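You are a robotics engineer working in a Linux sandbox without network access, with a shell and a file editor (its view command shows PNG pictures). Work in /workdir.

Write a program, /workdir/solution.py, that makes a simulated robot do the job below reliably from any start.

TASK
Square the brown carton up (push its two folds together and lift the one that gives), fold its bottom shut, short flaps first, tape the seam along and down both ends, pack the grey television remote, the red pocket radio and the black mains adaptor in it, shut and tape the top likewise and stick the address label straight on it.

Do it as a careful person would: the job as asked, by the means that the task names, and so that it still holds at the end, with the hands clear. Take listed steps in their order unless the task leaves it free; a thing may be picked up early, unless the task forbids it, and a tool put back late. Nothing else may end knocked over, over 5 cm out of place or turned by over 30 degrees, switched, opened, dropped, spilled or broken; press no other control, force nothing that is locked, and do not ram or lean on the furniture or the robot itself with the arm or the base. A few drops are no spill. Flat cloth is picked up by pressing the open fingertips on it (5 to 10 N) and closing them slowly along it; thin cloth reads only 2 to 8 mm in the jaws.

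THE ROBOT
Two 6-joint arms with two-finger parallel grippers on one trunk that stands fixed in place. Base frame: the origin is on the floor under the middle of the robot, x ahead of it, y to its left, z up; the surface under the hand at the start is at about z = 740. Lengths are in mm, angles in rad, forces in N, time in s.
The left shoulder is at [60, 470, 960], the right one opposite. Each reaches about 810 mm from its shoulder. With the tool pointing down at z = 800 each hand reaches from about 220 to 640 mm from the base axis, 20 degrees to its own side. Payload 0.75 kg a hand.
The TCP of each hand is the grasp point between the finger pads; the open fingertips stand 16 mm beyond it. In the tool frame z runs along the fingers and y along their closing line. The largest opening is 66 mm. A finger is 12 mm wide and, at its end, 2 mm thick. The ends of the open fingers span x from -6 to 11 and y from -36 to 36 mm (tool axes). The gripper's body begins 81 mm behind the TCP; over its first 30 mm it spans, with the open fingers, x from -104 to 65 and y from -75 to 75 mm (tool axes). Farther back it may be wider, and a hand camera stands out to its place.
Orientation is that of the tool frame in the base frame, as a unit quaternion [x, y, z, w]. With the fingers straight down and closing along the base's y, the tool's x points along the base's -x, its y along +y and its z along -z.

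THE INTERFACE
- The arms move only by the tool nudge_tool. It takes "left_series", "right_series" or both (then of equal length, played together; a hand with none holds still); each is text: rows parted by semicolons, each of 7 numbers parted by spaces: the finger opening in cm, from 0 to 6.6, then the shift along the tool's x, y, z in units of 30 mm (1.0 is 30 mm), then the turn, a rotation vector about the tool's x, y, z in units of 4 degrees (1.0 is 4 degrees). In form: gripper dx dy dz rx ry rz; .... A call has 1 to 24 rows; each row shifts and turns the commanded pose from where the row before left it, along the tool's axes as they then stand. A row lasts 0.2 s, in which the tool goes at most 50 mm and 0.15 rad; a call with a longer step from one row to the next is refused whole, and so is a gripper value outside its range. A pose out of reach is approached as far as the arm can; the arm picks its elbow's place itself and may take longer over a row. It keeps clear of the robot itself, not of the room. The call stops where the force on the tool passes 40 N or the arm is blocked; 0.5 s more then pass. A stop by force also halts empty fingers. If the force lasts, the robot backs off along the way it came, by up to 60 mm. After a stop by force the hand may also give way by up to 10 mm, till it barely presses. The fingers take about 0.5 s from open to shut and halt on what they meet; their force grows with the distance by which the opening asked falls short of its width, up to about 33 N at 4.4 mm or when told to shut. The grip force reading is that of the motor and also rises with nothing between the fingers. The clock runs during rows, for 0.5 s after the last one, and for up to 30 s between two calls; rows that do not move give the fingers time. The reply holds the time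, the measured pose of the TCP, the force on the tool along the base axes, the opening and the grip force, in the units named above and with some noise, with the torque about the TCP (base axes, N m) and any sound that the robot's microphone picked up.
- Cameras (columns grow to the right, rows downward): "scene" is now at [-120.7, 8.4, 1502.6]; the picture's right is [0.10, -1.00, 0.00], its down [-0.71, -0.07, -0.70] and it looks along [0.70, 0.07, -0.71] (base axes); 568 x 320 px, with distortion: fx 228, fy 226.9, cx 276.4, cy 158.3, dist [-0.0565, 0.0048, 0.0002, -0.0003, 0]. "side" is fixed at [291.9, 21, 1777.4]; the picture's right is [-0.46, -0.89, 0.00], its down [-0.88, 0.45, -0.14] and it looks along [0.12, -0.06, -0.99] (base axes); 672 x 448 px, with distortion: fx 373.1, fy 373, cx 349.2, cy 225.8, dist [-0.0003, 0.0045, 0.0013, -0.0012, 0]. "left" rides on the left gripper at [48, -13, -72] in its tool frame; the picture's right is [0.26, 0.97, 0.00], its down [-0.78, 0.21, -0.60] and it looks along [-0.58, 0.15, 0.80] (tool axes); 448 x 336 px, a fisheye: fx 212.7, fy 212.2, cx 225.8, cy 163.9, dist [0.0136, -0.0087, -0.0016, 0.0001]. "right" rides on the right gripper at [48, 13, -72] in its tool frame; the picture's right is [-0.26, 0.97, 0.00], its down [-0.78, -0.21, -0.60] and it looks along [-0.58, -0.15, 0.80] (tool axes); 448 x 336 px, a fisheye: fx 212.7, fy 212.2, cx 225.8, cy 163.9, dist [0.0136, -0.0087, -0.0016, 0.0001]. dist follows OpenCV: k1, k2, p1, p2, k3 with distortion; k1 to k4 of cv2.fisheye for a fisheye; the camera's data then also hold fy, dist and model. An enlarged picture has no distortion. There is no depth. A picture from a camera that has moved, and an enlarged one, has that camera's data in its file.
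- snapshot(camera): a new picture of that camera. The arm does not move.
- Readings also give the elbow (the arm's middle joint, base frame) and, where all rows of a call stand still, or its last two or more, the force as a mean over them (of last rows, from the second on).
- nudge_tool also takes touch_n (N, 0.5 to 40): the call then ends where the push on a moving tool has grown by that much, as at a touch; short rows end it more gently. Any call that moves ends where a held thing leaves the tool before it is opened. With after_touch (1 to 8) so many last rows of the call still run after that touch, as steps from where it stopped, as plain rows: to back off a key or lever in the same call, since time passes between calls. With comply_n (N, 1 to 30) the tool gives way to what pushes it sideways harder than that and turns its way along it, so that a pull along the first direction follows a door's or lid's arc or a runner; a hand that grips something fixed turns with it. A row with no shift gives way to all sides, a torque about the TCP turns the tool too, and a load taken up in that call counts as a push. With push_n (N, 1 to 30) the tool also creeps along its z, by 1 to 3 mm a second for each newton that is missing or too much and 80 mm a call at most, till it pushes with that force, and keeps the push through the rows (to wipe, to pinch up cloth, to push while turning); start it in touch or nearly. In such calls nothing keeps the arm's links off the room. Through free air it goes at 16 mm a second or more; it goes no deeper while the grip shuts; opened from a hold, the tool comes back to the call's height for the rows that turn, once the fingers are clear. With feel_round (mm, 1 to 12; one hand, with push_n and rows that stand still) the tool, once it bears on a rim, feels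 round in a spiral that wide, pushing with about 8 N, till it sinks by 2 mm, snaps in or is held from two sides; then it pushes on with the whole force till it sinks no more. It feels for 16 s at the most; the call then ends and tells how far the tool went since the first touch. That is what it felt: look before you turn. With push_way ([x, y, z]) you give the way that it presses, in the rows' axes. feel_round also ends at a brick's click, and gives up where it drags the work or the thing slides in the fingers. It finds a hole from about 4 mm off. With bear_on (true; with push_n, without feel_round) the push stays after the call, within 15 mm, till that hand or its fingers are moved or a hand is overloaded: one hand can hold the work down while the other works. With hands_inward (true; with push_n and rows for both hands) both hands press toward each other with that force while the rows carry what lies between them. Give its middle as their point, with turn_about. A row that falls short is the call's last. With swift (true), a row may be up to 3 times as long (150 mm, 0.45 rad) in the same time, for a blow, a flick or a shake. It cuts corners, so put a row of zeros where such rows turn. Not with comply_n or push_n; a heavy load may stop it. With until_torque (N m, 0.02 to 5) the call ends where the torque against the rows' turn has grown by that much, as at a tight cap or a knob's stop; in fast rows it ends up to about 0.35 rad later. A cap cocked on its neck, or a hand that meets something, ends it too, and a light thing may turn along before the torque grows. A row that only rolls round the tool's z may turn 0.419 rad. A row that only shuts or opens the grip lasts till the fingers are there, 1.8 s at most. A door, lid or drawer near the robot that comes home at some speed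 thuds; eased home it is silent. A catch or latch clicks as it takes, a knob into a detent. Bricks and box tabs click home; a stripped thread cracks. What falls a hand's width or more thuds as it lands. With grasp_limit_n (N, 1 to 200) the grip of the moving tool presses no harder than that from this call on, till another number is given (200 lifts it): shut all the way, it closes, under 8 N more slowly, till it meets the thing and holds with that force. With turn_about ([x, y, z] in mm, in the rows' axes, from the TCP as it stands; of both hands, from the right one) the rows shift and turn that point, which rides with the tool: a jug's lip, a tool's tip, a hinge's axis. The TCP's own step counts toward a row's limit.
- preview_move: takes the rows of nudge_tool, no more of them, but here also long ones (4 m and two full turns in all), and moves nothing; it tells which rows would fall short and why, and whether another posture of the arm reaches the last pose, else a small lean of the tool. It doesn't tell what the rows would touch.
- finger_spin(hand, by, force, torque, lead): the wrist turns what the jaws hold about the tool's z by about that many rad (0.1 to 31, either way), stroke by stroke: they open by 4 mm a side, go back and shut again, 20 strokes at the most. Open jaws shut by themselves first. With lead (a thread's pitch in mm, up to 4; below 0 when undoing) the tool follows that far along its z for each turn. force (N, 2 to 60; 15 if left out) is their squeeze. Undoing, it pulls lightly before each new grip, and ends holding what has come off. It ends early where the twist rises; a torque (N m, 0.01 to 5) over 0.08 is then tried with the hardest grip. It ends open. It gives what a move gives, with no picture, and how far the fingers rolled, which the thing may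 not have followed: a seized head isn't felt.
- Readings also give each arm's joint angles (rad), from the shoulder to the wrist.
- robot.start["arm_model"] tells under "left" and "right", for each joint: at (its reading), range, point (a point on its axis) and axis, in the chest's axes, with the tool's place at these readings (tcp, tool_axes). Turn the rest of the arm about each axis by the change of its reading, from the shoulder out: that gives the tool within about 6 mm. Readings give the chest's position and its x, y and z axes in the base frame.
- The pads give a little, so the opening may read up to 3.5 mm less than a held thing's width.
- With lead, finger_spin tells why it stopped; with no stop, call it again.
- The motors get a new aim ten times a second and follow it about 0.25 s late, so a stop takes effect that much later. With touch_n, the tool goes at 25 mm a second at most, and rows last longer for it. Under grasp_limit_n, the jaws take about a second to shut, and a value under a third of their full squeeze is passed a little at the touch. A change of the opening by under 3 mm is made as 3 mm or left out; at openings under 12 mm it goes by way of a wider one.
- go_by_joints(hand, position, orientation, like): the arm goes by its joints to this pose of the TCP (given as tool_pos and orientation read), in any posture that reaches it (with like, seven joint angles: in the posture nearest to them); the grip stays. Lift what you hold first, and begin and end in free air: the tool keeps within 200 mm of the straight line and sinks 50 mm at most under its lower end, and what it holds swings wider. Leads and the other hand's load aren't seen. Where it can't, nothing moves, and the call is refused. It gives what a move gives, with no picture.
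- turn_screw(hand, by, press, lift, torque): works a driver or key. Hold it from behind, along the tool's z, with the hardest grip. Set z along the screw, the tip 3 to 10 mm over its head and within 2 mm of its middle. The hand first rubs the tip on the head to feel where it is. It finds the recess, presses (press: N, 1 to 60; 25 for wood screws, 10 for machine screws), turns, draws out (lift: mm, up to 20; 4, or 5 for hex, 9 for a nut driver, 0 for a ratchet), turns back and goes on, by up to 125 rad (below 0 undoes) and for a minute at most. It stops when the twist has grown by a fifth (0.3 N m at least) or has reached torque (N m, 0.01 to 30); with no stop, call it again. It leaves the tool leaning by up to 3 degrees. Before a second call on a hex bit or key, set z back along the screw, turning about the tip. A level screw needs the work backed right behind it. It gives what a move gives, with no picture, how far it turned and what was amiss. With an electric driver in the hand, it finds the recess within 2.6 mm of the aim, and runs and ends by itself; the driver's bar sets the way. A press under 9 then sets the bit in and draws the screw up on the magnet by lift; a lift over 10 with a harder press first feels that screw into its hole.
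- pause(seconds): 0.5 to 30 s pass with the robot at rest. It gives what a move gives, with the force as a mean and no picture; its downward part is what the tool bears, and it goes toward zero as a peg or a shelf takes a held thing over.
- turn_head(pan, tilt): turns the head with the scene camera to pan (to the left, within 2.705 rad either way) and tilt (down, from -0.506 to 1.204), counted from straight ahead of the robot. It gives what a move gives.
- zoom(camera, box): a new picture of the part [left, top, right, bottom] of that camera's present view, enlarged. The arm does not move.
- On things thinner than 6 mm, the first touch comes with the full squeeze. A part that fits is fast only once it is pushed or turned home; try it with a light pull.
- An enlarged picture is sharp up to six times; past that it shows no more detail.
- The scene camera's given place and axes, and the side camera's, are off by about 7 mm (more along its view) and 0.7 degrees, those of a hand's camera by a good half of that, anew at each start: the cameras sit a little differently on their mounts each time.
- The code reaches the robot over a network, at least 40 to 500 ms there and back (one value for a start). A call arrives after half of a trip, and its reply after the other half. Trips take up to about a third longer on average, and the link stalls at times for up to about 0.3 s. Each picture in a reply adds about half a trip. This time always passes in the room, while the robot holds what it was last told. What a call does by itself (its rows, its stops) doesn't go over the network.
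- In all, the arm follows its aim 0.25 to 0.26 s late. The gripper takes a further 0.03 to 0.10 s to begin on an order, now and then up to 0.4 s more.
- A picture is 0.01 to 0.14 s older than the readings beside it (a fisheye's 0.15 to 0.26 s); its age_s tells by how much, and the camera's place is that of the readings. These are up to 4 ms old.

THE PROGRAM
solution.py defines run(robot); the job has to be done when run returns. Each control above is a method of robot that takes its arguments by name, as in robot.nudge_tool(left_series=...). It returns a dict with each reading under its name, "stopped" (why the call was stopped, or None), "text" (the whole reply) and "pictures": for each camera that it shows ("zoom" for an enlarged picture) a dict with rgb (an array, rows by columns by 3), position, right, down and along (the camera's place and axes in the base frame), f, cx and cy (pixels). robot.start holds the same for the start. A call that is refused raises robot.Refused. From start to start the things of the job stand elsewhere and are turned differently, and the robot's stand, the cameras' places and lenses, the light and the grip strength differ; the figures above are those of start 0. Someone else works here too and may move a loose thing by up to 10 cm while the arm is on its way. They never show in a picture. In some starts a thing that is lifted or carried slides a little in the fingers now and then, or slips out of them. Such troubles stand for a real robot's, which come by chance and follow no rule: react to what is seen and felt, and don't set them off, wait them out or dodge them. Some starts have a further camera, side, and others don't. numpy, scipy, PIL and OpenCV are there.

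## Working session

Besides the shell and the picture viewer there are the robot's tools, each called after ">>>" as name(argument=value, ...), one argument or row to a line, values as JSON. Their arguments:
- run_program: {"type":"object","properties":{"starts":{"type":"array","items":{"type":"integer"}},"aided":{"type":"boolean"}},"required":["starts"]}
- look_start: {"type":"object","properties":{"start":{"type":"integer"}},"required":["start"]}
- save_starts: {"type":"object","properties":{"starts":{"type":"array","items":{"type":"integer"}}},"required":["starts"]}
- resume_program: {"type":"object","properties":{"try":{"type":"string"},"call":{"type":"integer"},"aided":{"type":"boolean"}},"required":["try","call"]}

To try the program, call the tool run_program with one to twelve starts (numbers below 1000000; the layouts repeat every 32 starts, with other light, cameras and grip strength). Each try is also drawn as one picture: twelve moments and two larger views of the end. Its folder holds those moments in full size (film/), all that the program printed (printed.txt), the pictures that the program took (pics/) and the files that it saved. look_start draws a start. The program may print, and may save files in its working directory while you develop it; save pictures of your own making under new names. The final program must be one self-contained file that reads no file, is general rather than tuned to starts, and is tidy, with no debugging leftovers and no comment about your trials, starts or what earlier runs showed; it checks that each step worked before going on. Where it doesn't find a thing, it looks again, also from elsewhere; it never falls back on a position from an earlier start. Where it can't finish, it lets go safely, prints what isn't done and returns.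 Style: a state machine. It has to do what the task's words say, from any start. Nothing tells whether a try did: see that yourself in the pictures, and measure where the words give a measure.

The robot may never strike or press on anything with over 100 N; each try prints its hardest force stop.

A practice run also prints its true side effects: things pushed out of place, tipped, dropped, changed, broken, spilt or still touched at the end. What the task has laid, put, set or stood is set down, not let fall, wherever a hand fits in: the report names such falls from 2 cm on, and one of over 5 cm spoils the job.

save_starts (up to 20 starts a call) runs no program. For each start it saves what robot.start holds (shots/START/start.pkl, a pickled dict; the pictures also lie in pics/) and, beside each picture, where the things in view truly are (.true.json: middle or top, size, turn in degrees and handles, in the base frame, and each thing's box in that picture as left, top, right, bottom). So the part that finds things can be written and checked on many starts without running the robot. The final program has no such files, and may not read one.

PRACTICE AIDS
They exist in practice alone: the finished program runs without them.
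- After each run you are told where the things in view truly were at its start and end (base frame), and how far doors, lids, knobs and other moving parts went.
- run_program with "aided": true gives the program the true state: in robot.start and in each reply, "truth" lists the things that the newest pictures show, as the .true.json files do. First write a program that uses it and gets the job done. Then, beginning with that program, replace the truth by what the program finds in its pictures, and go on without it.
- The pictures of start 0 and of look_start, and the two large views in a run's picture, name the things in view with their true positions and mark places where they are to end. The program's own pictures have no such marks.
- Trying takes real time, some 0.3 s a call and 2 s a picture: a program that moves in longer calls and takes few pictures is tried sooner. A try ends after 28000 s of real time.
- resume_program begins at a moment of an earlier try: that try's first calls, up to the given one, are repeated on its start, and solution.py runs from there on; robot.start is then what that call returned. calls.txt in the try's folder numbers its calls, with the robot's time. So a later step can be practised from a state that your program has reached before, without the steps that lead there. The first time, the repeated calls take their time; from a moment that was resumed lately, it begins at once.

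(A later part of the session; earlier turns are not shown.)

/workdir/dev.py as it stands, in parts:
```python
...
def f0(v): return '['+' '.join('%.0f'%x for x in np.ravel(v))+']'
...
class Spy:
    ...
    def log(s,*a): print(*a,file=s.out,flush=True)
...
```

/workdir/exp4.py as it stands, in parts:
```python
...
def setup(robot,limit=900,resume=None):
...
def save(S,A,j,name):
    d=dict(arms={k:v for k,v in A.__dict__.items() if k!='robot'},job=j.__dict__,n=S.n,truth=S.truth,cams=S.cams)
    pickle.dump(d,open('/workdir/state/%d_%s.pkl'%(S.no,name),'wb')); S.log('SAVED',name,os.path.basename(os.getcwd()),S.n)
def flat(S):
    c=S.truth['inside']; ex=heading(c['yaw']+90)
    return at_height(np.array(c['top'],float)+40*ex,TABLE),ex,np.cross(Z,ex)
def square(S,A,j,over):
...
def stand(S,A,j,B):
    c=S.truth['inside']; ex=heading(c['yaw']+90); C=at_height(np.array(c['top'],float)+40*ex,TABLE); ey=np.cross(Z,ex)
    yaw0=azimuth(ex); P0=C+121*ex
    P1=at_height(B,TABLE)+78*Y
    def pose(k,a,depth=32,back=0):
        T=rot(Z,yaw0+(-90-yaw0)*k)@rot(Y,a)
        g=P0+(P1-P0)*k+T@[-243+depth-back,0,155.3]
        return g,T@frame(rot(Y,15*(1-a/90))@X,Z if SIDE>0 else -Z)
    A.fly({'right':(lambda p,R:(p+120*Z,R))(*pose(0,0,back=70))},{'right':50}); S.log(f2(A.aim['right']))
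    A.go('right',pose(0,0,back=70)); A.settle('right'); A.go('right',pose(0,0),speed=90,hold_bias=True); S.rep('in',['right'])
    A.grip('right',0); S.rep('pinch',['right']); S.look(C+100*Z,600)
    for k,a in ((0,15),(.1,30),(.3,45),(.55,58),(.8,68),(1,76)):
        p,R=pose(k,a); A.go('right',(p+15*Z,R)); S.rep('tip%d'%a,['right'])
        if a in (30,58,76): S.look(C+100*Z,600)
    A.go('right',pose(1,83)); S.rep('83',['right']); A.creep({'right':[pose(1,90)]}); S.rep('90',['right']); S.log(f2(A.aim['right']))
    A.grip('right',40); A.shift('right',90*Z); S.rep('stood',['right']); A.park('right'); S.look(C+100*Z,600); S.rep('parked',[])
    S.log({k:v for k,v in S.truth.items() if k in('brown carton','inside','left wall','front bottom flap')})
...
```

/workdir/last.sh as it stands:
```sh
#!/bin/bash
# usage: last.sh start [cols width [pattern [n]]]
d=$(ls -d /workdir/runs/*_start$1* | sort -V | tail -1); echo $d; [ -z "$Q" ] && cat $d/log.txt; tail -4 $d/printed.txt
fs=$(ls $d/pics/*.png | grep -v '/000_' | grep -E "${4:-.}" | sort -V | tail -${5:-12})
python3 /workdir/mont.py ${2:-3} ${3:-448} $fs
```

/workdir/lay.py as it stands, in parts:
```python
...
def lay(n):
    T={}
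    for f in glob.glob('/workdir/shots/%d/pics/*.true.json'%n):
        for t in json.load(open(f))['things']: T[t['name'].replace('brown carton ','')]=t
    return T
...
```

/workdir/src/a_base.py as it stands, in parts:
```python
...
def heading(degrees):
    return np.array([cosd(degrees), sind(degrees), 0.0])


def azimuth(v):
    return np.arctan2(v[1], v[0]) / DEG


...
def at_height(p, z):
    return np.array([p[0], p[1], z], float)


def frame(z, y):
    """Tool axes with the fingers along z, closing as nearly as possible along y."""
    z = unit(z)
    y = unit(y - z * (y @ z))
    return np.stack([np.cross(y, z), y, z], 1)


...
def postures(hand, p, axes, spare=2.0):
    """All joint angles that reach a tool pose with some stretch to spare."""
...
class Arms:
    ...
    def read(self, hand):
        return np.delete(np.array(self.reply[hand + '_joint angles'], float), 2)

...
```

```bash
cd /workdir && cat util.py mont.py lay.py && python3 lay.py && cat exp2.py | head -80
```

```text
import json, numpy as np, cv2
from PIL import Image, ImageDraw
def load(path):
    p=json.load(open(path[:-4]+'.json'))
    for k in ('position','right','down','along'): p[k]=np.array(p[k],float)
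    p['rgb']=np.array(Image.open(path).convert('RGB'))
    return p
def project(p,X):
    X=np.atleast_2d(np.asarray(X,float))-p['position']
    c=np.stack([X@p['right'],X@p['down'],X@p['along']],-1)
    fy=p.get('fy',p['f']); d=p.get('dist')
    if p.get('model')=='fisheye':
        r=np.hypot(c[:,0],c[:,1])+1e-9; t=np.arctan2(r,c[:,2])
        td=t*(1+d[0]*t**2+d[1]*t**4+d[2]*t**6+d[3]*t**8)
        x,y=c[:,0]/r*td,c[:,1]/r*td
    else:
        x,y=c[:,0]/c[:,2],c[:,1]/c[:,2]
        if d is not None:
            r2=x*x+y*y; k=1+d[0]*r2+d[1]*r2**2+d[4]*r2**3
            x,y=x*k+2*d[2]*x*y+d[3]*(r2+2*x*x), y*k+d[2]*(r2+2*y*y)+2*d[3]*x*y
    return np.stack([p['f']*x+p['cx'],fy*y+p['cy']],-1)
def rays(p,uv):
    uv=np.atleast_2d(np.asarray(uv,float))
    fy=p.get('fy',p['f']); d=p.get('dist')
    x,y=(uv[:,0]-p['cx'])/p['f'],(uv[:,1]-p['cy'])/fy
    if p.get('model')=='fisheye':
        td=np.hypot(x,y)+1e-9; t=td.copy()
        for _ in range(8): t=td/(1+d[0]*t**2+d[1]*t**4+d[2]*t**6+d[3]*t**8)
        c=np.stack([x/td*np.sin(t),y/td*np.sin(t),np.cos(t)],-1)
    else:
        if d is not None:
            x0,y0=x.copy(),y.copy()
            for _ in range(12):
                r2=x*x+y*y; k=1+d[0]*r2+d[1]*r2**2+d[4]*r2**3
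                x,y=(x0-2*d[2]*x*y-d[3]*(r2+2*x*x))/k,(y0-d[2]*(r2+2*y*y)-2*d[3]*x*y)/k
        c=np.stack([x,y,np.ones_like(x)],-1)
    w=c@np.stack([p['right'],p['down'],p['along']])
    return w/np.linalg.norm(w,axis=1,keepdims=True)
def onplane(p,uv,z):
    r=rays(p,uv); return p['position']+r*((z-p['position'][2])/r[:,2])[:,None]
def ortho(p,x0,x1,y0,y1,z,s=1.0,grid=None):
    xs=np.arange(x1,x0,-1/s); ys=np.arange(y1,y0,-1/s)
    Y,X=np.meshgrid(ys,xs)
    uv=project(p,np.stack([X.ravel(),Y.ravel(),np.full(X.size,z)],-1)).reshape(*X.shape,2).astype(np.float32)
    im=cv2.remap(p['rgb'],uv[...,0],uv[...,1],cv2.INTER_CUBIC)
    if grid:
        I=Image.fromarray(im); D=ImageDraw.Draw(I,'RGBA')
        for x in np.arange(np.ceil(x0/grid)*grid,x1,grid):
            D.line([(0,(x1-x)*s),(I.width,(x1-x)*s)],fill=(0,255,255,70)); D.text((0,(x1-x)*s),str(int(x)),fill=(0,255,255))
        for y in np.arange(np.ceil(y0/grid)*grid,y1,grid):
            D.line([((y1-y)*s,0),((y1-y)*s,I.height)],fill=(0,255,255,70)); D.text(((y1-y)*s,0),str(int(y)),fill=(0,255,255))
        im=np.array(I)
    return im
def tri(obs):
    A=np.zeros((3,3)); b=np.zeros(3)
    for p,uv in obs:
        r=rays(p,uv)[0]; M=np.eye(3)-np.outer(r,r); A+=M; b+=M@p['position']
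    return np.linalg.solve(A,b)
import sys
from PIL import Image, ImageDraw
def mont(fs,out='m.png',cols=2,w=672):
    ims=[Image.open(f).convert('RGB') for f in fs]
    ims=[im.resize((w,int(im.height*w/im.width)),Image.LANCZOS) for im in ims]
    h=max(im.height for im in ims)
    rows=(len(ims)+cols-1)//cols
    W=Image.new('RGB',(w*min(cols,len(ims)),h*rows))
    for k,im in enumerate(ims):
        ImageDraw.Draw(im).text((3,3),fs[k].split('/')[-1][:-4],fill=(0,255,255))
        W.paste(im,((k%cols)*w,(k//cols)*h))
    W.save(out)
if __name__=='__main__':
    a=sys.argv[1:]
    mont(a[2:],'m.png',int(a[0]),int(a[1]))
import json,glob,numpy as np
def lay(n):
    T={}
    for f in glob.glob('/workdir/shots/%d/pics/*.true.json'%n):
        for t in json.load(open(f))['things']: T[t['name'].replace('brown carton ','')]=t
    return T
if __name__=='__main__':
  for n in range(32):
    T=lay(n); s='%2d'%n
    for k in ('inside','grey television remote','red pocket radio','black mains adaptor','label feeder','red tape gun'):
        t=T.get(k)
        if t is None: s+=' |      -        '; continue
        c=t.get('centre',t.get('top')); y=t['yaw']
        if k!='red tape gun': y=(y+180)%180-90
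        s+=' |%4d %4d %4d '%(c[0],c[1],y)
    print(s)
 0 | 335  -80    0  | 340  175    0  | 320   92    0  | 495  130    0  | 605  -50    0  | 405 -460   10 
 1 | 437 -201   -2  | 407  142    3  | 424   43   14  | 537   67    2  |      -         |      -        
 2 | 383 -135  -13  | 343  180    9  | 372   88  -11  | 520  129   33  | 630  -31    4  |      -        
 3 | 435  -96  -13  | 417  143    5  | 316   44   35  | 553  102   -9  | 675  -85   -7  |      -        
 4 | 445 -155    7  | 452  122   -1  | 473   46  -12  | 596   50   18  |      -         | 494 -485    8 
 5 | 412 -184  -12  | 375   76    1  | 346   -6  -17  | 569   22  -32  |      -         | 448 -531    3 
 6 | 483 -220    1  | 426   89  -10  | 387  -11   28  | 614   48    1  | 705 -137   14  |      -        
 7 | 394  -94   11  | 381  180   -6  | 326   81    3  | 565  110   -6  | 639  -38  -10  |      -        
 8 | 418 -177   14  | 369  126   -2  | 408   39   -6  | 562  104  -24  |      -         |      -        
 9 | 344 -111    7  | 340  175    0  | 357   93  -14  | 541  152  -18  | 614  -36    8  | 404 -466   13 
10 | 439 -248   22  | 456   78    4  | 383  -16   -1  | 601   52    6  |      -         |      -        
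11 | 350  -91   -5  | 340  175    0  | 337   90    8  | 495  130    0  | 605  -50    0  | 405 -460   10 
12 | 426  -99    6  | 357  114   -2  | 337   37    4  | 541   74  -26  |      -         |      -        
13 | 343 -132    2  | 367  111    2  | 323   44   -1  | 545   80    0  | 655 -100    0  |      -        
14 | 393 -117    6  | 407  176    0  | 334   85   14  | 574  146   -3  |      -         | 454 -435    6 
15 | 400 -166    9  | 422  112    4  | 425   38    4  | 583   98   21  |      -         | 444 -504   17 
16 | 387 -139    3  | 366  145  -13  | 422   37  -24  | 557  111   32  |      -         | 456 -469   17 
17 | 416 -143   12  | 378  126   -1  | 431   42    8  | 572   71   -8  | 641  -91   -5  |      -        
18 | 373 -101  -14  | 340  177    1  | 368   96   -6  | 533  150  -31  | 608  -45    3  | 397 -486   18 
19 | 374  -75  -15  | 370  162    4  | 338   87    1  | 530  140   13  | 622  -41    9  |      -        
20 | 349 -115    6  | 340  175    0  | 382   88  -27  | 502  133   -1  | 614  -41    5  |      -        
21 | 387 -285    7  | 371    7   -4  | 337  -72    5  | 515  -49  -21  |      -         |      -        
22 | 382 -157    3  | 403  121   -5  | 371   48    1  | 567   48   15  |      -         |      -        
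23 | 385 -230    0  | 390   25    0  | 359  -78   10  | 545  -20    0  | 655 -200    0  |      -        
24 | 444 -142  -17  | 438  138    7  | 470   31   -6  | 625   65   16  | 682  -83    9  | 500 -515    6 
25 | 407 -170  -14  | 367  118    2  | 407   29    5  | 547  107  -13  | 648  -86    7  |      -        
26 | 419 -159    3  | 372  134   12  | 396   36    1  | 556   48   -9  |      -         | 449 -491   18 
27 | 385 -130    0  | 361  150   15  | 366   32   -7  | 527   80   -5  | 644  -95    0  |      -        
28 | 385 -130    0  | 390  125    0  | 370   42    0  | 545   80    0  |      -         |      -        
29 | 385 -130    0  | 390  125    0  | 370   42    0  | 545   80    0  | 655 -100    0  |      -        
30 | 385 -130    0  | 390  125    0  | 370   42    0  | 545   80    0  |      -         | 455 -510   10 
31 | 385 -130    0  | 390  125    0  | 370   42    0  | 545   80    0  | 655 -100    0  | 455 -510   10 
from lib import *
def tipped(p,R): return p-16*R[:,2]
def square(b,over):
    c=b.truth['inside']; yaw=c['yaw']+90
    ex=rot(Z,yaw)@X; ey=rot(Z,yaw)@Y
    C=np.array(c['top'],float)+40*ex; C[2]=740
    LF=C+110*ey; RF=C-260*ey
    RL=frame(-Z*np.cos(18*D)-ey*np.sin(18*D),ex)
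    RR=frame(-Z*np.cos(8*D)+ey*np.sin(8*D),ex)
    b.play({'left':b.jpath('left',b.solve('left',tipped(LF+14*ey+60*Z,RL),RL)),'right':b.jpath('right',b.solve('right',tipped(RF-15*ey+60*Z,RR),RR))},{'left':40,'right':40}); b.rep('above')
    b.both([(tipped(LF+14*ey-14*Z,RL),RL)],[(tipped(RF-15*ey-14*Z,RR),RR)],v=80); b.rep('down')
    for h in SH: p,R=b.pose(h); b.log('tip',f1(p+16*R[:,2]))
    b.both([(tipped(LF+4*ey-14*Z,RL),RL)],[(tipped(RF+16*ey-8*Z,RR),RR)],v=40); b.rep('in'); b.carton()
    b.zoomat('side',RF,250)
    H=C-110*ey
    for a in (8,15,30,45,60,75,90)+over:
        r=134 if a<50 else 125
        b.go('right',tipped(H-r*np.cos(a*D)*ey+r*np.sin(a*D)*Z,RR),v=60); b.rep('arc%d'%a); b.carton()
        if a==60: b.go('left',tipped(LF+4*ey-5*Z,RL))
        if a in (15,45,90,120): b.snap('side')
    b.by('right',-50*ey,v=40); b.carton()
    b.by('right',-60*ey,v=40); b.carton()
    b.by('right',-60*ey+20*Z,v=40); b.carton()
    b.call('pause',seconds=5); b.snap('side'); b.carton()
def gunframe(b):
    t=b.truth['red tape gun']; G=rot(Z,t['yaw']); return np.array(t['centre'],float),G
def inhand(beta,flip=False):
    cb,sb=np.cos(beta*D),np.sin(beta*D); M=np.array([[-cb,0,-sb],[0,1,0],[sb,0,-cb]])
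    return rot(Z,180)@M if flip else M
def gunG(t,lam):
    c,s=np.cos(lam*D),np.sin(lam*D); u=-Z*c+t*s; v=-t*c-Z*s; return np.stack([u,v,np.cross(u,v)],1)
GRIP=np.array([-188,34,-10.])
def gunlog(b):
    t=b.truth['red tape gun']; p,R=b.pose('right')
    b.log('   gun',t['t']==b.r['time_s'],'c',f0(R.T@(np.array(t['centre'])-p)),'h',f0(R.T@(np.array(t['handles'][0])-p)),'tilt',t['tilt'],[k for k in b.truth if 'tape' in k and k!='red tape gun'])
def gun(b,pivot):
    b.zoomat('scene',(450,-500,770),400)
    c,G=gunframe(b); N=c+G@[140,-51,1]
    M=inhand(0) if pivot else inhand(27)
    def tool(N,G): return N+G@GRIP,G@M.T
    P,R=tool(N,G)
    b.jgo('right',P+90*Z,R); b.by('right',-50*Z); b.settle(['right']); b.by('right',-40*Z,v=60); b.settle(['right']); b.rep('at',['right']); b.zoomat('side',P,350)
    b.hand('right',0,4); b.rep('grip',['right']); gunlog(b)
    t=rot(Z,170)@X
    if pivot:
        yaw0=np.arctan2(G[1,0],G[0,0])/D; goals=[]
        for k in np.linspace(0,1,13)[1:]:
            Gk=rot(Z,yaw0+(-100-yaw0)*k)@rot(Y,90*k)
            Nk=N+(np.array([430,-480,0])-N*[1,1,0])*k
            Nk[2]=740+30*np.cos(90*k*D)+12*np.sin(90*k*D)+8*min(1,4*k)
            goals.append(tool(Nk,Gk))
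        try: b.both(None,goals)
        except RuntimeError as e: b.log(e); return
        b.rep('pivot',['right']); gunlog(b); b.zoomat('side',Nk+100*Z,500)
        b.by('right',120*Z); gunlog(b)
        start=np.array([470,-230,0.])
        b.go('right',*tool(start+860*Z,gunG(t,10)))
    else:
        b.by('right',160*Z,v=80); b.rep('lift',['right']); gunlog(b)
        start=np.array([470,-230,0.])
        b.jgo('right',*tool(start+860*Z,gunG(t,10)))
    b.rep('up',['right']); b.log(f2(b.q('right'))); gunlog(b); b.zoomat('side',start+880*Z,400); b.zoomat('scene',start+880*Z,400); b.snap('right')
    def mv(s,z,lam,tag,look=True,**k):
        b.go('right',*tool(start+s*t+z*Z,gunG(t,lam)),**k); b.rep(tag,['right']); gunlog(b)
        p,R=b.pose('right'); n=p-R@M@GRIP; b.log('   nose',f0(n)); b.carton()
        if look: b.zoomat('side',n,260)
    start=np.array([520,-420,0.]) if b.start in (4,8) else start
    mv(0,800,10,'over',False)
    mv(0,752 if start[1]>-300 else 742,10,'press',v=40)
    mv(70,752 if start[1]>-300 else 742,10,'drag',v=40)
    mv(100,800,10,'raise',v=40)
    mv(100,800,35,'lean35',v=40)
    mv(110,800,60,'lean60',v=40)
    mv(140,840,60,'pull',v=40)
    b.zoomat('scene',start+50*t+760*Z,400)
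```

View /workdir/start0/pics/000_scene.png

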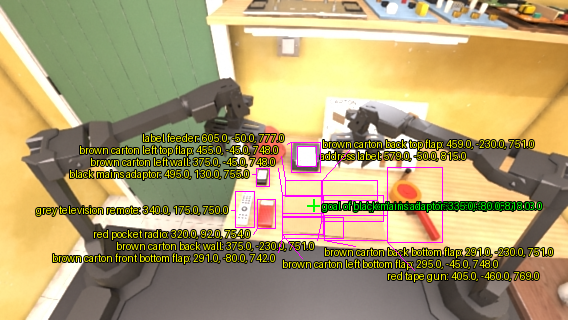

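View /workdir/start0/pics/000_side.png

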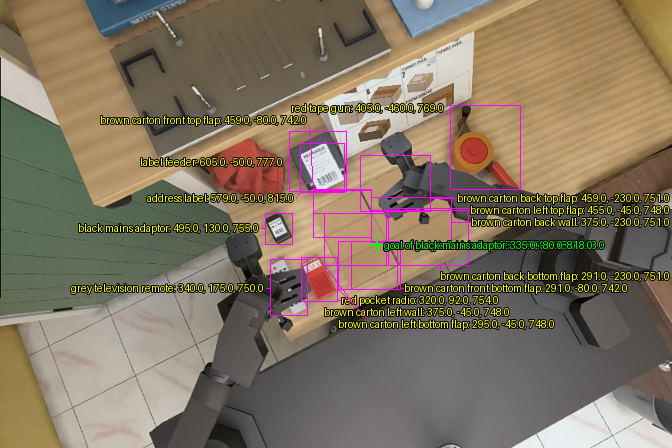

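```bash
cd /workdir && sed -i 's/^SIDE=1/SIDE=-1/' exp4.py && cat > k4.py <<'E'
from dev import *
from lay import lay
def path(C,ex,B,via):
    yaw0=azimuth(ex); P0=C+121*ex; P1=at_height(B,TABLE)+78*Y
    def pose(k,a,depth=32,back=0):
        T=rot(Z,yaw0+(-90-yaw0)*k)@rot(Y,a)
        g=P0+(P1-P0)*min(1,via*k)+T@[-243+depth-back,0,155.3]
        return g,T@frame(rot(Y,15*(1-a/90))@X,-Z)
    out=[]
    for k,a,b in ((0,0,70),(0,0,0),(0,15,0),(.15,30,0),(.4,45,0),(.65,58,0),(.85,68,0),(1,76,0),(1,90,0)):
        p,R=pose(k,a,back=b); w=p-200*R[:,2]
        out.append('%d%s'%(np.linalg.norm(w-SHOULDER['right']),'' if postures('right',p,R) else '!'))
    return out
for n in (0,22,13,19,7,6,4):
    c=lay(n)['inside']; ex=heading(c['yaw']+90); C=at_height(np.array(c['top'],float)+40*ex,TABLE)
    print(n,f0(C),path(C,ex,(C[0]+10,C[1]-60),1.5))
E
python3 k4.py
```

```text
0 [375 -80 740] ['392', '391', '408', '504', '584', '592', '566', '524', '453']
22 [422 -155 740] ['297', '310', '343', '450', '542', '561', '546', '510', '454']
13 [383 -131 740] ['328', '332', '355', '457', '544', '557', '536', '497', '433']
19 [413 -85 740] ['476', '464', '469', '544', '609!', '612!', '585', '545', '478']
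7 [433 -86 740] ['317', '343', '383', '496', '595', '615!', '597', '558', '494']
6 [523 -219 740] ['268', '304', '354', '462', '560', '590', '587', '561', '522']
4 [485 -150 740] ['286', '319', '366', '477', '577', '603', '593', '560', '508']
```

```bash
cd /workdir && python3 - <<'E'
s=open('exp4.py').read()
s=s.replace("g=P0+(P1-P0)*k+T@","g=P0+(P1-P0)*min(1,1.5*k)+T@").replace("((0,15),(.1,30),(.3,45),(.55,58),(.8,68),(1,76))","((0,15),(.15,30),(.4,45),(.65,58),(.85,68),(1,76))")
open('exp4.py','w').write(s)
E
cat > solution.py <<'E'
import sys; sys.path.insert(0,'/workdir')
from exp4 import *
def run(robot):
    S,A,j=setup(robot,500)
    try:
        square(S,A,j,{0:(110,120,130),22:(120,130),13:(130,140)}[S.no]); save(S,A,j,'sq')
        C,ex,ey=flat(S)
        stand(S,A,j,(C[0],-180)); save(S,A,j,'stood')
    except Exception: S.log(traceback.format_exc()[-600:])
E
```

```text
(no output)
```

>>> run_program(
  starts=[0,22,13],
  aided=true,
)

```text
start 0: the program ran to its end; ended at 89 s after 70 calls; force stops 0; side effects: none; picture: runs/014_start0/film.png
truly, at the start (base frame, mm): brown carton middle [375.0, -80.0, 742.0], turned -90.0 degrees; grey television remote middle [340.0, 175.0, 750.0], turned -90.0 degrees; brown carton inside top [335.0, -80.0, 818.0], turned -90.0 degrees; red pocket radio middle [320.0, 92.0, 754.0], turned -90.0 degrees; black mains adaptor middle [495.0, 130.0, 755.0], turned -90.0 degrees; address label middle [579.0, -50.0, 815.0], turned -90.0 degrees; brown carton back wall middle [375.0, -230.0, 751.0], turned to 178.0 degrees (shut 90.0, open 0.0); brown carton back top flap middle [459.0, -230.0, 751.0], turned to 0.0 degrees (shut 90.0, open 0.0); brown carton back bottom flap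 middle [291.0, -230.0, 751.0], turned to 0.0 degrees (shut 90.0, open 0.0); brown carton left wall middle [375.0, -45.0, 748.0], turned to 2.0 degrees (shut 90.0, open 0.0); brown carton front top flap middle [459.0, -80.0, 742.0], turned to 0.0 degrees (shut 90.0, open 0.0); brown carton front bottom flap middle [291.0, -80.0, 742.0], turned to 0.0 degrees (shut 90.0, open 0.0); brown carton left top flap middle [455.0, -45.0, 748.0], turned to 0.0 degrees (shut 90.0, open 0.0); brown carton left bottom flap middle [295.0, -45.0, 748.0], turned to 0.0 degrees (shut 90.0, open 0.0); label feeder middle [605.0, -50.0, 777.0], turned -90.0 degrees; red tape gun middle [405.0, -460.0, 769.0], turned 10.0 degrees
truly, at the end (base frame, mm): brown carton middle [375.0, 3.0, 758.0], turned -92.0 degrees; grey television remote middle [340.0, 175.0, 750.0], turned -90.0 degrees; brown carton inside top [336.0, -8.0, 834.0], turned -92.0 degrees; red pocket radio middle [314.0, 117.0, 754.0], turned -82.0 degrees; black mains adaptor middle [495.0, 130.0, 755.0], turned -90.0 degrees; address label middle [579.0, -50.0, 815.0], turned -90.0 degrees; red tape gun middle [405.0, -460.0, 769.0], turned 10.0 degrees; brass thumb nut middle [542.0, -374.0, 1374.0], turned -90.0 degrees; mug middle [70.0, -810.0, 847.0], turned 110.0 degrees; ribbed board rest middle [645.0, -610.0, 1370.0], turned -90.0 degrees
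truly, parts that move: brown carton back wall turns from 90 (shut) to 0 (open) degrees: 178 at the start, 100.7 to 178 on the way, 160.3 at the end; brown carton back top flap turns from 90 (shut) to 0 (open) degrees: 0 at the start, 0 to 0 on the way, 0 at the end; brown carton back bottom flap turns from 90 (shut) to 0 (open) degrees: 0 at the start, 0 to 0 on the way, 0 at the end; brown carton left wall turns from 90 (shut) to 0 (open) degrees: 2 at the start, 2 to 79.3 on the way, 19.7 at the end; brown carton front top flap turns from 90 (shut) to 0 (open) degrees: 0 at the start, 0 to 0.4 on the way, 0.4 at the end; brown carton front bottom flap turns from 90 (shut) to 0 (open) degrees: 0 at the start, 0 to 0.6 on the way, 0.6 at the end; brown carton left top flap turns from 90 (shut) to 0 (open) degrees: 0 at the start, 0 to 0 on the way, 0 at the end; brown carton left bottom flap turns from 90 (shut) to 0 (open) degrees: 0 at the start, 0 to 0 on the way, 0 at the end

start 22: the program ran to its end; ended at 95 s after 61 calls; force stops 0; side effects: none; picture: runs/014_start22/film.png
truly, at the start (base frame, mm): brown carton middle [422.0, -155.0, 742.0], turned -87.0 degrees; grey television remote middle [403.0, 121.0, 750.0], turned -95.0 degrees; brown carton inside top [382.0, -157.0, 818.0], turned -87.0 degrees; red pocket radio middle [371.0, 48.0, 754.0], turned -89.0 degrees; black mains adaptor middle [567.0, 48.0, 755.0], turned -75.0 degrees; address label middle [642.0, -84.0, 815.0], turned -94.0 degrees; brown carton back bottom flap middle [345.0, -308.0, 751.0], turned to 0.0 degrees (shut 90.0, open 0.0); brown carton front bottom flap middle [338.0, -159.0, 742.0], turned to 0.0 degrees (shut 90.0, open 0.0);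 brown carton back wall middle [429.0, -304.0, 751.0], turned to 178.0 degrees (shut 90.0, open 0.0); brown carton left bottom flap middle [340.0, -123.0, 748.0], turned to 0.0 degrees (shut 90.0, open 0.0); brown carton right bottom flap middle [351.0, -343.0, 744.0], turned to -0.0 degrees (shut 90.0, open 0.0); brown carton left wall middle [420.0, -120.0, 748.0], turned to 2.0 degrees (shut 90.0, open 0.0); brown carton right wall middle [430.0, -340.0, 744.0], turned to 2.0 degrees (shut 90.0, open 0.0); brown carton back top flap middle [513.0, -300.0, 751.0], turned to 0.0 degrees (shut 90.0, open 0.0); brown carton front top flap middle [505.0, -151.0, 742.0], turned to 0.0 degrees (shut 90.0, open 0.0); brown carton left top flap middle [500.0, -116.0, 748.0], turned to 0.0 degrees (shut 90.0, open 0.0)
truly, at the end (base frame, mm): brown carton middle [412.0, -90.0, 742.0], turned -89.0 degrees; grey television remote middle [403.0, 121.0, 750.0], turned -95.0 degrees; brown carton inside top [373.0, -90.0, 818.0], turned -89.0 degrees; red pocket radio middle [370.0, 57.0, 754.0], turned -86.0 degrees; black mains adaptor middle [567.0, 48.0, 755.0], turned -75.0 degrees; address label middle [642.0, -84.0, 815.0], turned -94.0 degrees; red tape gun middle [445.0, -529.0, 769.0], turned 12.0 degrees; brown carton right bottom flap middle [335.0, -271.0, 770.0], turned to 0.0 degrees (shut 90.0, open 0.0); brown carton back bottom flap middle [330.0, -230.0, 801.0], turned to 0.0 degrees (shut 90.0, open 0.0); brown carton right wall middle [415.0, -270.0, 770.0], turned to 21.8 degrees (shut 90.0, open 0.0); brown carton back wall middle [414.0, -229.0, 801.0], turned to 158.2 degrees (shut 90.0, open 0.0); brown carton right top flap middle [494.0, -269.0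, 770.0], turned to 0.0 degrees (shut 90.0, open 0.0); brown carton back top flap middle [498.0, -228.0, 801.0], turned to 0.0 degrees (shut 90.0, open 0.0); mug middle [120.0, -860.0, 847.0], turned 110.0 degrees
truly, parts that move: brown carton back bottom flap turns from 90 (shut) to 0 (open) degrees: 0 at the start, 0 to 0 on the way, 0 at the end; brown carton front bottom flap turns from 90 (shut) to 0 (open) degrees: 0 at the start, 0 to 0.9 on the way, 0.9 at the end; brown carton back wall turns from 90 (shut) to 0 (open) degrees: 178 at the start, 104.3 to 178 on the way, 158.2 at the end; brown carton left bottom flap turns from 90 (shut) to 0 (open) degrees: 0 at the start, 0 to 0 on the way, 0 at the end; brown carton right bottom flap turns from 90 (shut) to 0 (open) degrees: -0 at the start, -0 to 0.1 on the way, 0 at the end; brown carton left wall turns from 90 (shut) to 0 (open) degrees: 2 at the start, 2 to 75.7 on the way, 21.8 at the end; brown carton right wall turns from 90 (shut) to 0 (open) degrees: 2 at the start, 2 to 75.7 on the way, 21.8 at the end; brown carton back top flap turns from 90 (shut) to 0 (open) degrees: 0 at the start, 0 to 0 on the way, 0 at the end

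start 13: the program ran to its end; ended at 87 s after 63 calls; force stops 0; side effects: none; picture: runs/014_start13/film.png
truly, at the start (base frame, mm): brown carton middle [383.0, -131.0, 742.0], turned -88.0 degrees; grey television remote middle [367.0, 111.0, 750.0], turned -88.0 degrees; brown carton inside top [343.0, -132.0, 818.0], turned -88.0 degrees; red pocket radio middle [323.0, 44.0, 754.0], turned 89.0 degrees; black mains adaptor middle [545.0, 80.0, 755.0], turned -90.0 degrees; address label middle [629.0, -100.0, 815.0], turned -90.0 degrees; brown carton back wall middle [388.0, -280.0, 751.0], turned to 178.0 degrees (shut 90.0, open 0.0); brown carton back bottom flap middle [304.0, -283.0, 751.0], turned to 0.0 degrees (shut 90.0, open 0.0); brown carton front bottom flap middle [299.0, -133.0, 742.0], turned to 0.0 degrees (shut 90.0, open 0.0); brown carton left wall middle [381.0, -96.0, 748.0], turned to 2.0 degrees (shut 90.0, open 0.0); brown carton back top flap middle [471.0, -278.0, 751.0], turned to 0.0 degrees (shut 90.0, open 0.0); brown carton right bottom flap middle [309.0, -318.0, 744.0], turned to -0.0 degrees (shut 90.0, open 0.0); brown carton left bottom flap middle [302.0, -98.0, 748.0], turned to 0.0 degrees (shut 90.0, open 0.0); brown carton front top flap middle [466.0, -128.0, 742.0], turned to 0.0 degrees (shut 90.0, open 0.0); brown carton left top flap middle [461.0, -93.0, 748.0], turned to 0.0 degrees (shut 90.0, open 0.0); label feeder middle [655.0, -100.0, 777.0], turned -90.0 degrees
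truly, at the end (base frame, mm): brown carton middle [383.0, -67.0, 742.0], turned -90.0 degrees; grey television remote middle [365.0, 130.0, 750.0], turned -90.0 degrees; brown carton inside top [343.0, -67.0, 818.0], turned -90.0 degrees; red pocket radio middle [315.0, 77.0, 754.0], turned 92.0 degrees; black mains adaptor middle [545.0, 80.0, 755.0], turned -90.0 degrees; address label middle [629.0, -100.0, 815.0], turned -90.0 degrees; red tape gun middle [455.0, -510.0, 769.0], turned 10.0 degrees; brown carton right bottom flap middle [302.0, -247.0, 770.0], turned to 0.1 degrees (shut 90.0, open 0.0); brown carton right wall middle [382.0, -247.0, 770.0], turned to 21.9 degrees (shut 90.0, open 0.0); brown carton back bottom flap middle [298.0, -205.0, 802.0], turned to 0.0 degrees (shut 90.0, open 0.0); brown carton back wall middle [382.0, -206.0, 802.0], turned to 158.1 degrees (shut 90.0, open 0.0); brown carton right top flap middle [462.0, -248.0, 770.0], turned to 0.1 degrees (shut 90.0, open 0.0); brown carton back top flap middle [466.0, -207.0, 802.0], turned to 0.0 degrees (shut 90.0, open 0.0)
truly, parts that move: brown carton back wall turns from 90 (shut) to 0 (open) degrees: 178 at the start, 101.8 to 178 on the way, 158.1 at the end; brown carton back bottom flap turns from 90 (shut) to 0 (open) degrees: 0 at the start, 0 to 0 on the way, 0 at the end; brown carton front bottom flap turns from 90 (shut) to 0 (open) degrees: 0 at the start, 0 to 0.5 on the way, 0.5 at the end; brown carton left wall turns from 90 (shut) to 0 (open) degrees: 2 at the start, 2 to 78.2 on the way, 21.9 at the end; brown carton back top flap turns from 90 (shut) to 0 (open) degrees: 0 at the start, 0 to 0 on the way, 0 at the end; brown carton right bottom flap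 turns from 90 (shut) to 0 (open) degrees: -0 at the start, -0 to 0.1 on the way, 0.1 at the end; brown carton left bottom flap turns from 90 (shut) to 0 (open) degrees: 0 at the start, 0 to 0 on the way, 0 at the end; brown carton front top flap turns from 90 (shut) to 0 (open) degrees: 0 at the start, 0 to 0.7 on the way, 0.7 at the end
```

```bash
cd /workdir && ./last.sh 22 3 448 . 9 | head -60; head -24 runs/014_start0/log.txt
```

```text
/workdir/runs/014_start22
#7 near |L[420 -33 761] e[4 -0 9] F[-1 2 4] w40 |R[439 -415 767] e[3 1 5] F[4 -1 6] w21 || C[422 -155 742] y-87 t0 sq2
#8 down |L[418 -34 743] e[2 -1 5] F[-7 10 7] w40 |R[438 -415 745] e[2 1 4] F[0 -0 13] w20 || C[422 -155 746] y-87 t2 sq2
#9 lift0 |L[417 -34 742] e[2 -1 4] F[-6 9 9] w40 |R[439 -409 746] e[4 -16 5] F[-1 -18 21] w19 || C[423 -149 746] y-88 t2 sq2
#10 lift8 |L[417 -34 742] e[2 -1 4] F[-6 10 10] w40 |R[437 -396 746] e[3 -12 -3] F[-0 -12 2] w23 || C[423 -149 746] y-88 t2 sq2
#11 lift20 |L[418 -33 742] e[3 -0 4] F[-5 9 9] w40 |R[429 -397 746] e[-4 -12 -15] F[7 -10 -10] w23 || C[421 -149 746] y-89 t2 sq2
#12 lift30 |L[418 -33 742] e[3 -0 4] F[-5 9 10] w40 |R[428 -397 755] e[-5 -12 -16] F[6 -11 -11] w23 || C[421 -149 748] y-89 t1 sq2
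#13 lift40 |L[418 -33 742] e[3 -0 4] F[-4 7 11] w40 |R[427 -397 764] e[-6 -15 -17] F[2 -11 -11] w23 || C[421 -149 751] y-89 t1 sq2
#14 arc25 |L[419 -33 743] e[1 0 -1] F[9 -11 6] w40 |R[431 -394 788] e[-2 -13 -11] F[-1 -13 -9] w23 || C[422 -148 759] y-89 t4 sq2
#15 arc40 |L[419 -32 744] e[1 1 -1] F[10 -6 6] w40 |R[431 -374 821] e[-1 -12 -9] F[-2 -10 -6] w22 || C[423 -146 747] y-89 t3 sq33
#16 arc55 |L[420 -32 745] e[2 1 -0] F[9 -4 5] w40 |R[434 -350 850] e[3 -15 -5] F[-3 -14 0] w23 || C[424 -144 747] y-88 t3 sq47
#17 arc68 |L[421 -32 746] e[3 1 0] F[10 -4 5] w40 |R[434 -321 873] e[4 -14 3] F[-7 -14 8] w23 || C[425 -144 748] y-88 t3 sq61
#18 arc78 |L[421 -32 745] e[3 2 -0] F[6 -0 6] w40 |R[434 -288 888] e[5 -8 8] F[-6 -9 8] w23 || C[425 -145 748] y-88 t3 sq76
#20 leftoff |L[411 104 892] e[0 -3 -10] F[14 -10 -4] w40 |R[429 -280 886] e[1 -0 5] F[-5 -2 2] w21 || C[412 -90 742] y-89 t0 sq22
#21 arc90 |R[424 -252 886] e[-3 -1 2] F[-13 -7 -1] w21 || C[412 -90 742] y-89 t0 sq22
#22 arc100 |R[424 -228 885] e[-2 -1 4] F[-13 -9 -1] w21 || C[412 -90 742] y-89 t0 sq22
#23 arc110 |R[422 -204 877] e[-3 -1 1] F[-12 -9 1] w21 || C[412 -90 742] y-89 t0 sq22
#24 arc120 |R[421 -184 868] e[-2 -2 3] F[-12 -8 1] w21 || C[412 -90 742] y-89 t0 sq22
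#26 back |R[426 -250 875] e[-1 2 -9] F[14 9 -4] w21 || C[412 -90 742] y-89 t0 sq22
#27 free |R[425 -261 910] e[-2 -0 -14] F[-1 0 -8] w21 || C[412 -90 742] y-89 t0 sq22
#28 wait |R[426 -261 913] e[-2 -0 -11] F[1 2 -7] w21 || C[412 -90 742] y-89 t0 sq22
#29 arc90 |R[429 -252 891] e[2 -0 6] F[3 0 6] w21 || C[412 -90 742] y-89 t0 sq22
#30 arc100 |R[424 -230 884] e[-1 -3 3] F[-12 -7 1] w21 || C[412 -90 742] y-89 t0 sq22
#31 arc110 |R[422 -207 879] e[-2 -3 3] F[-11 -8 1] w21 || C[412 -90 742] y-89 t0 sq22
#32 arc120 |R[421 -184 867] e[-2 -3 2] F[-11 -9 1] w21 || C[412 -90 742] y-89 t0 sq22
#33 arc130 |R[421 -163 852] e[-2 -2 2] F[-11 -10 1] w21 || C[412 -90 742] y-89 t0 sq22
#35 back |R[426 -250 875] e[-1 2 -9] F[14 7 -4] w21 || C[412 -90 742] y-89 t0 sq22
#36 free |R[423 -261 911] e[-4 1 -13] F[0 1 -9] w21 || C[412 -90 742] y-89 t0 sq22
#37 wait |R[424 -261 914] e[-3 0 -10] F[3 2 -7] w21 || C[412 -90 742] y-89 t0 sq22
#40 parked || C[412 -90 742] y-89 t0 sq22
SAVED sq 014_start22 40
[1.57 0.23 1.94 -1.36 1.41 0.59]
#44 in |R[338 -95 888] e[-1 -4 -3] F[-3 -12 6] w50 || C[412 -90 742] y-89 t0 sq22
#45 pinch |R[338 -93 887] e[0 -2 -4] F[-2 -5 4] w0 || C[412 -90 742] y-89 t0 sq22
#47 tip15 |R[383 -92 938] e[-2 -2 -14] F[-2 0 -9] w0 || C[412 -90 742] y-89 t0 sq22
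#48 tip30 |R[415 -71 986] e[-2 -1 2] F[-7 -17 -3] w0 || C[412 -90 742] y-89 t0 sq22
#50 tip45 |R[436 -79 1004] e[-2 0 3] F[-14 -24 -8] w0 || C[412 -90 742] y-89 t0 sq22
#51 tip58 |R[430 -124 991] e[-0 1 -11] F[-5 -5 -6] w0 || C[412 -90 742] y-89 t0 sq22
#53 tip68 |R[430 -168 980] e[1 2 -14] F[20 20 4] w0 || C[412 -90 742] y-89 t0 sq22
#54 tip76 |R[415 -205 971] e[2 1 -11] F[16 14 4] w0 || C[412 -90 742] y-89 t0 sq22
#56 83 |R[413 -232 944] e[0 0 -9] F[15 13 1] w0 || C[412 -90 742] y-89 t0 sq22
#57 90 |R[413 -257 935] e[0 -0 -0] F[15 10 2] w0 || C[412 -90 742] y-89 t0 sq22
[0.54 0.22 1.64 -0.00 1.27 0.54]
#59 stood |R[412 -258 1013] e[-0 -0 -12] F[-1 -2 -8] w40 || C[412 -90 742] y-89 t0 sq22
#61 parked || C[412 -90 742] y-89 t0 sq22
{'brown carton': {'name': 'brown carton', 'centre': [412.0, -90.0, 742.0], 'size': [220.0, 91.0, 4.0], 'yaw': -89.0, 'tilt': 0, 'foot_top_z': [740.0, 743.0], 't': 94.3}, 'inside': {'name': 'brown carton inside', 'top': [373.0, -90.0, 818.0], 'size': [208.0, 138.0], 'yaw': -89.0, 't': 94.3}, 'front bottom flap': {'name': 'brown carton front bottom flap', 'centre': [329.0, -90.0, 742.0], 'handles': [[298.0, -55.0, 743.0]], 'moves': 'turns', 'axis': [-0.01, 1.0, 0.0], 'pivot': [367.0, -90.0, 742.0], 'now': 0.9, 'shut_open': [90.0, 0.0], 't': 91.7}, 'left wall': {'name': 'brown carton left wall', 'centre': [412.0, -48.0, 773.0], 'moves': 'turns', 'axis': [-1.0, -0.01, 0.0], 'pivot': [413.0, -119.0, 800.0], 'now': 21.8, 'shut_open': [90.0, 0.0], 't': 91.7}}
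SAVED stood 014_start22 61
#7 near |L[378 40 761] e[3 -2 9] F[3 -3 6] w40 |R[379 -340 769] e[4 1 7] F[4 -2 5] w21 || C[375 -80 742] y-90 t0 sq2
#8 down |L[377 41 742] e[2 -1 4] F[5 -2 15] w40 |R[376 -341 743] e[1 1 2] F[1 -3 15] w21 || C[375 -80 746] y-90 t2 sq2
#9 lift0 |L[377 41 742] e[2 -1 4] F[4 -1 15] w41 |R[378 -326 744] e[3 -8 3] F[-11 -16 17] w20 || C[377 -77 746] y-90 t2 sq2
#10 lift8 |L[377 42 742] e[2 -0 4] F[2 1 16] w41 |R[376 -324 744] e[1 -14 -5] F[-8 -19 4] w23 || C[376 -77 746] y-91 t2 sq2
#11 lift20 |L[377 41 743] e[2 -1 5] F[1 1 16] w40 |R[369 -324 746] e[-5 -13 -15] F[2 -12 -11] w23 || C[374 -78 746] y-92 t2 sq2
#12 lift30 |L[377 41 743] e[2 -1 5] F[2 0 15] w40 |R[368 -324 754] e[-6 -13 -17] F[2 -13 -11] w22 || C[374 -78 748] y-92 t1 sq2
#13 lift40 |L[377 41 743] e[2 -1 5] F[2 1 15] w40 |R[367 -323 763] e[-7 -15 -18] F[-2 -15 -10] w22 || C[373 -78 746] y-92 t2 sq8
#14 arc25 |L[378 42 744] e[1 0 -0] F[6 -5 6] w40 |R[370 -317 789] e[-4 -10 -10] F[-2 -9 -9] w22 || C[374 -77 746] y-92 t2 sq19
#15 arc40 |L[378 43 744] e[1 1 -0] F[4 -1 7] w40 |R[374 -300 823] e[-1 -13 -7] F[-3 -14 -4] w22 || C[376 -75 747] y-91 t3 sq34
#16 arc55 |L[379 42 746] e[2 1 1] F[7 0 8] w40 |R[378 -274 855] e[3 -14 -0] F[-5 -17 6] w22 || C[378 -75 748] y-91 t3 sq50
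#17 arc68 |L[380 42 747] e[3 1 1] F[8 -0 5] w40 |R[379 -240 878] e[4 -9 8] F[-8 -13 9] w22 || C[378 -75 749] y-91 t4 sq66
#18 arc78 |L[379 42 747] e[2 0 1] F[7 -1 4] w40 |R[379 -210 891] e[4 -5 10] F[-8 -11 6] w22 || C[378 -75 749] y-91 t4 sq79
#20 leftoff |L[377 179 896] e[1 -2 -6] F[13 -7 -5] w40 |R[376 -206 886] e[0 -1 5] F[-6 -3 0] w21 || C[375 3 758] y-92 t8 sq20
#21 arc90 |R[375 -178 889] e[-0 -2 5] F[-11 -9 -1] w21 || C[375 3 758] y-92 t8 sq20
#22 arc100 |R[374 -155 886] e[-1 -3 4] F[-11 -10 -2] w21 || C[375 3 758] y-92 t8 sq20
#23 arc110 |R[375 -130 877] e[-0 -2 2] F[-12 -10 -1] w21 || C[375 3 758] y-92 t8 sq20
#25 back |R[375 -176 876] e[-0 1 -8] F[12 10 -2] w21 || C[375 3 758] y-92 t8 sq20
#26 free |R[372 -187 911] e[-3 -1 -13] F[-1 1 -8] w21 || C[375 3 758] y-92 t8 sq20
#27 wait |R[372 -187 913] e[-2 -0 -10] F[1 2 -7] w21 || C[375 3 758] y-92 t8 sq20
#28 arc90 |R[377 -176 890] e[2 0 6] F[2 0 4] w21 || C[375 3 758] y-92 t8 sq20
#29 arc100 |R[374 -155 883] e[-1 -3 1] F[-10 -10 -2] w21 || C[375 3 758] y-92 t8 sq20
#30 arc110 |R[375 -130 879] e[-0 -2 4] F[-12 -11 -3] w21 || C[375 3 758] y-92 t8 sq20
#31 arc120 |R[374 -109 869] e[-1 -3 4] F[-10 -10 1] w21 || C[375 3 758] y-92 t8 sq20
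#33 back |R[373 -175 876] e[-1 1 -8] F[11 10 -1] w21 || C[375 3 758] y-92 t8 sq20
```

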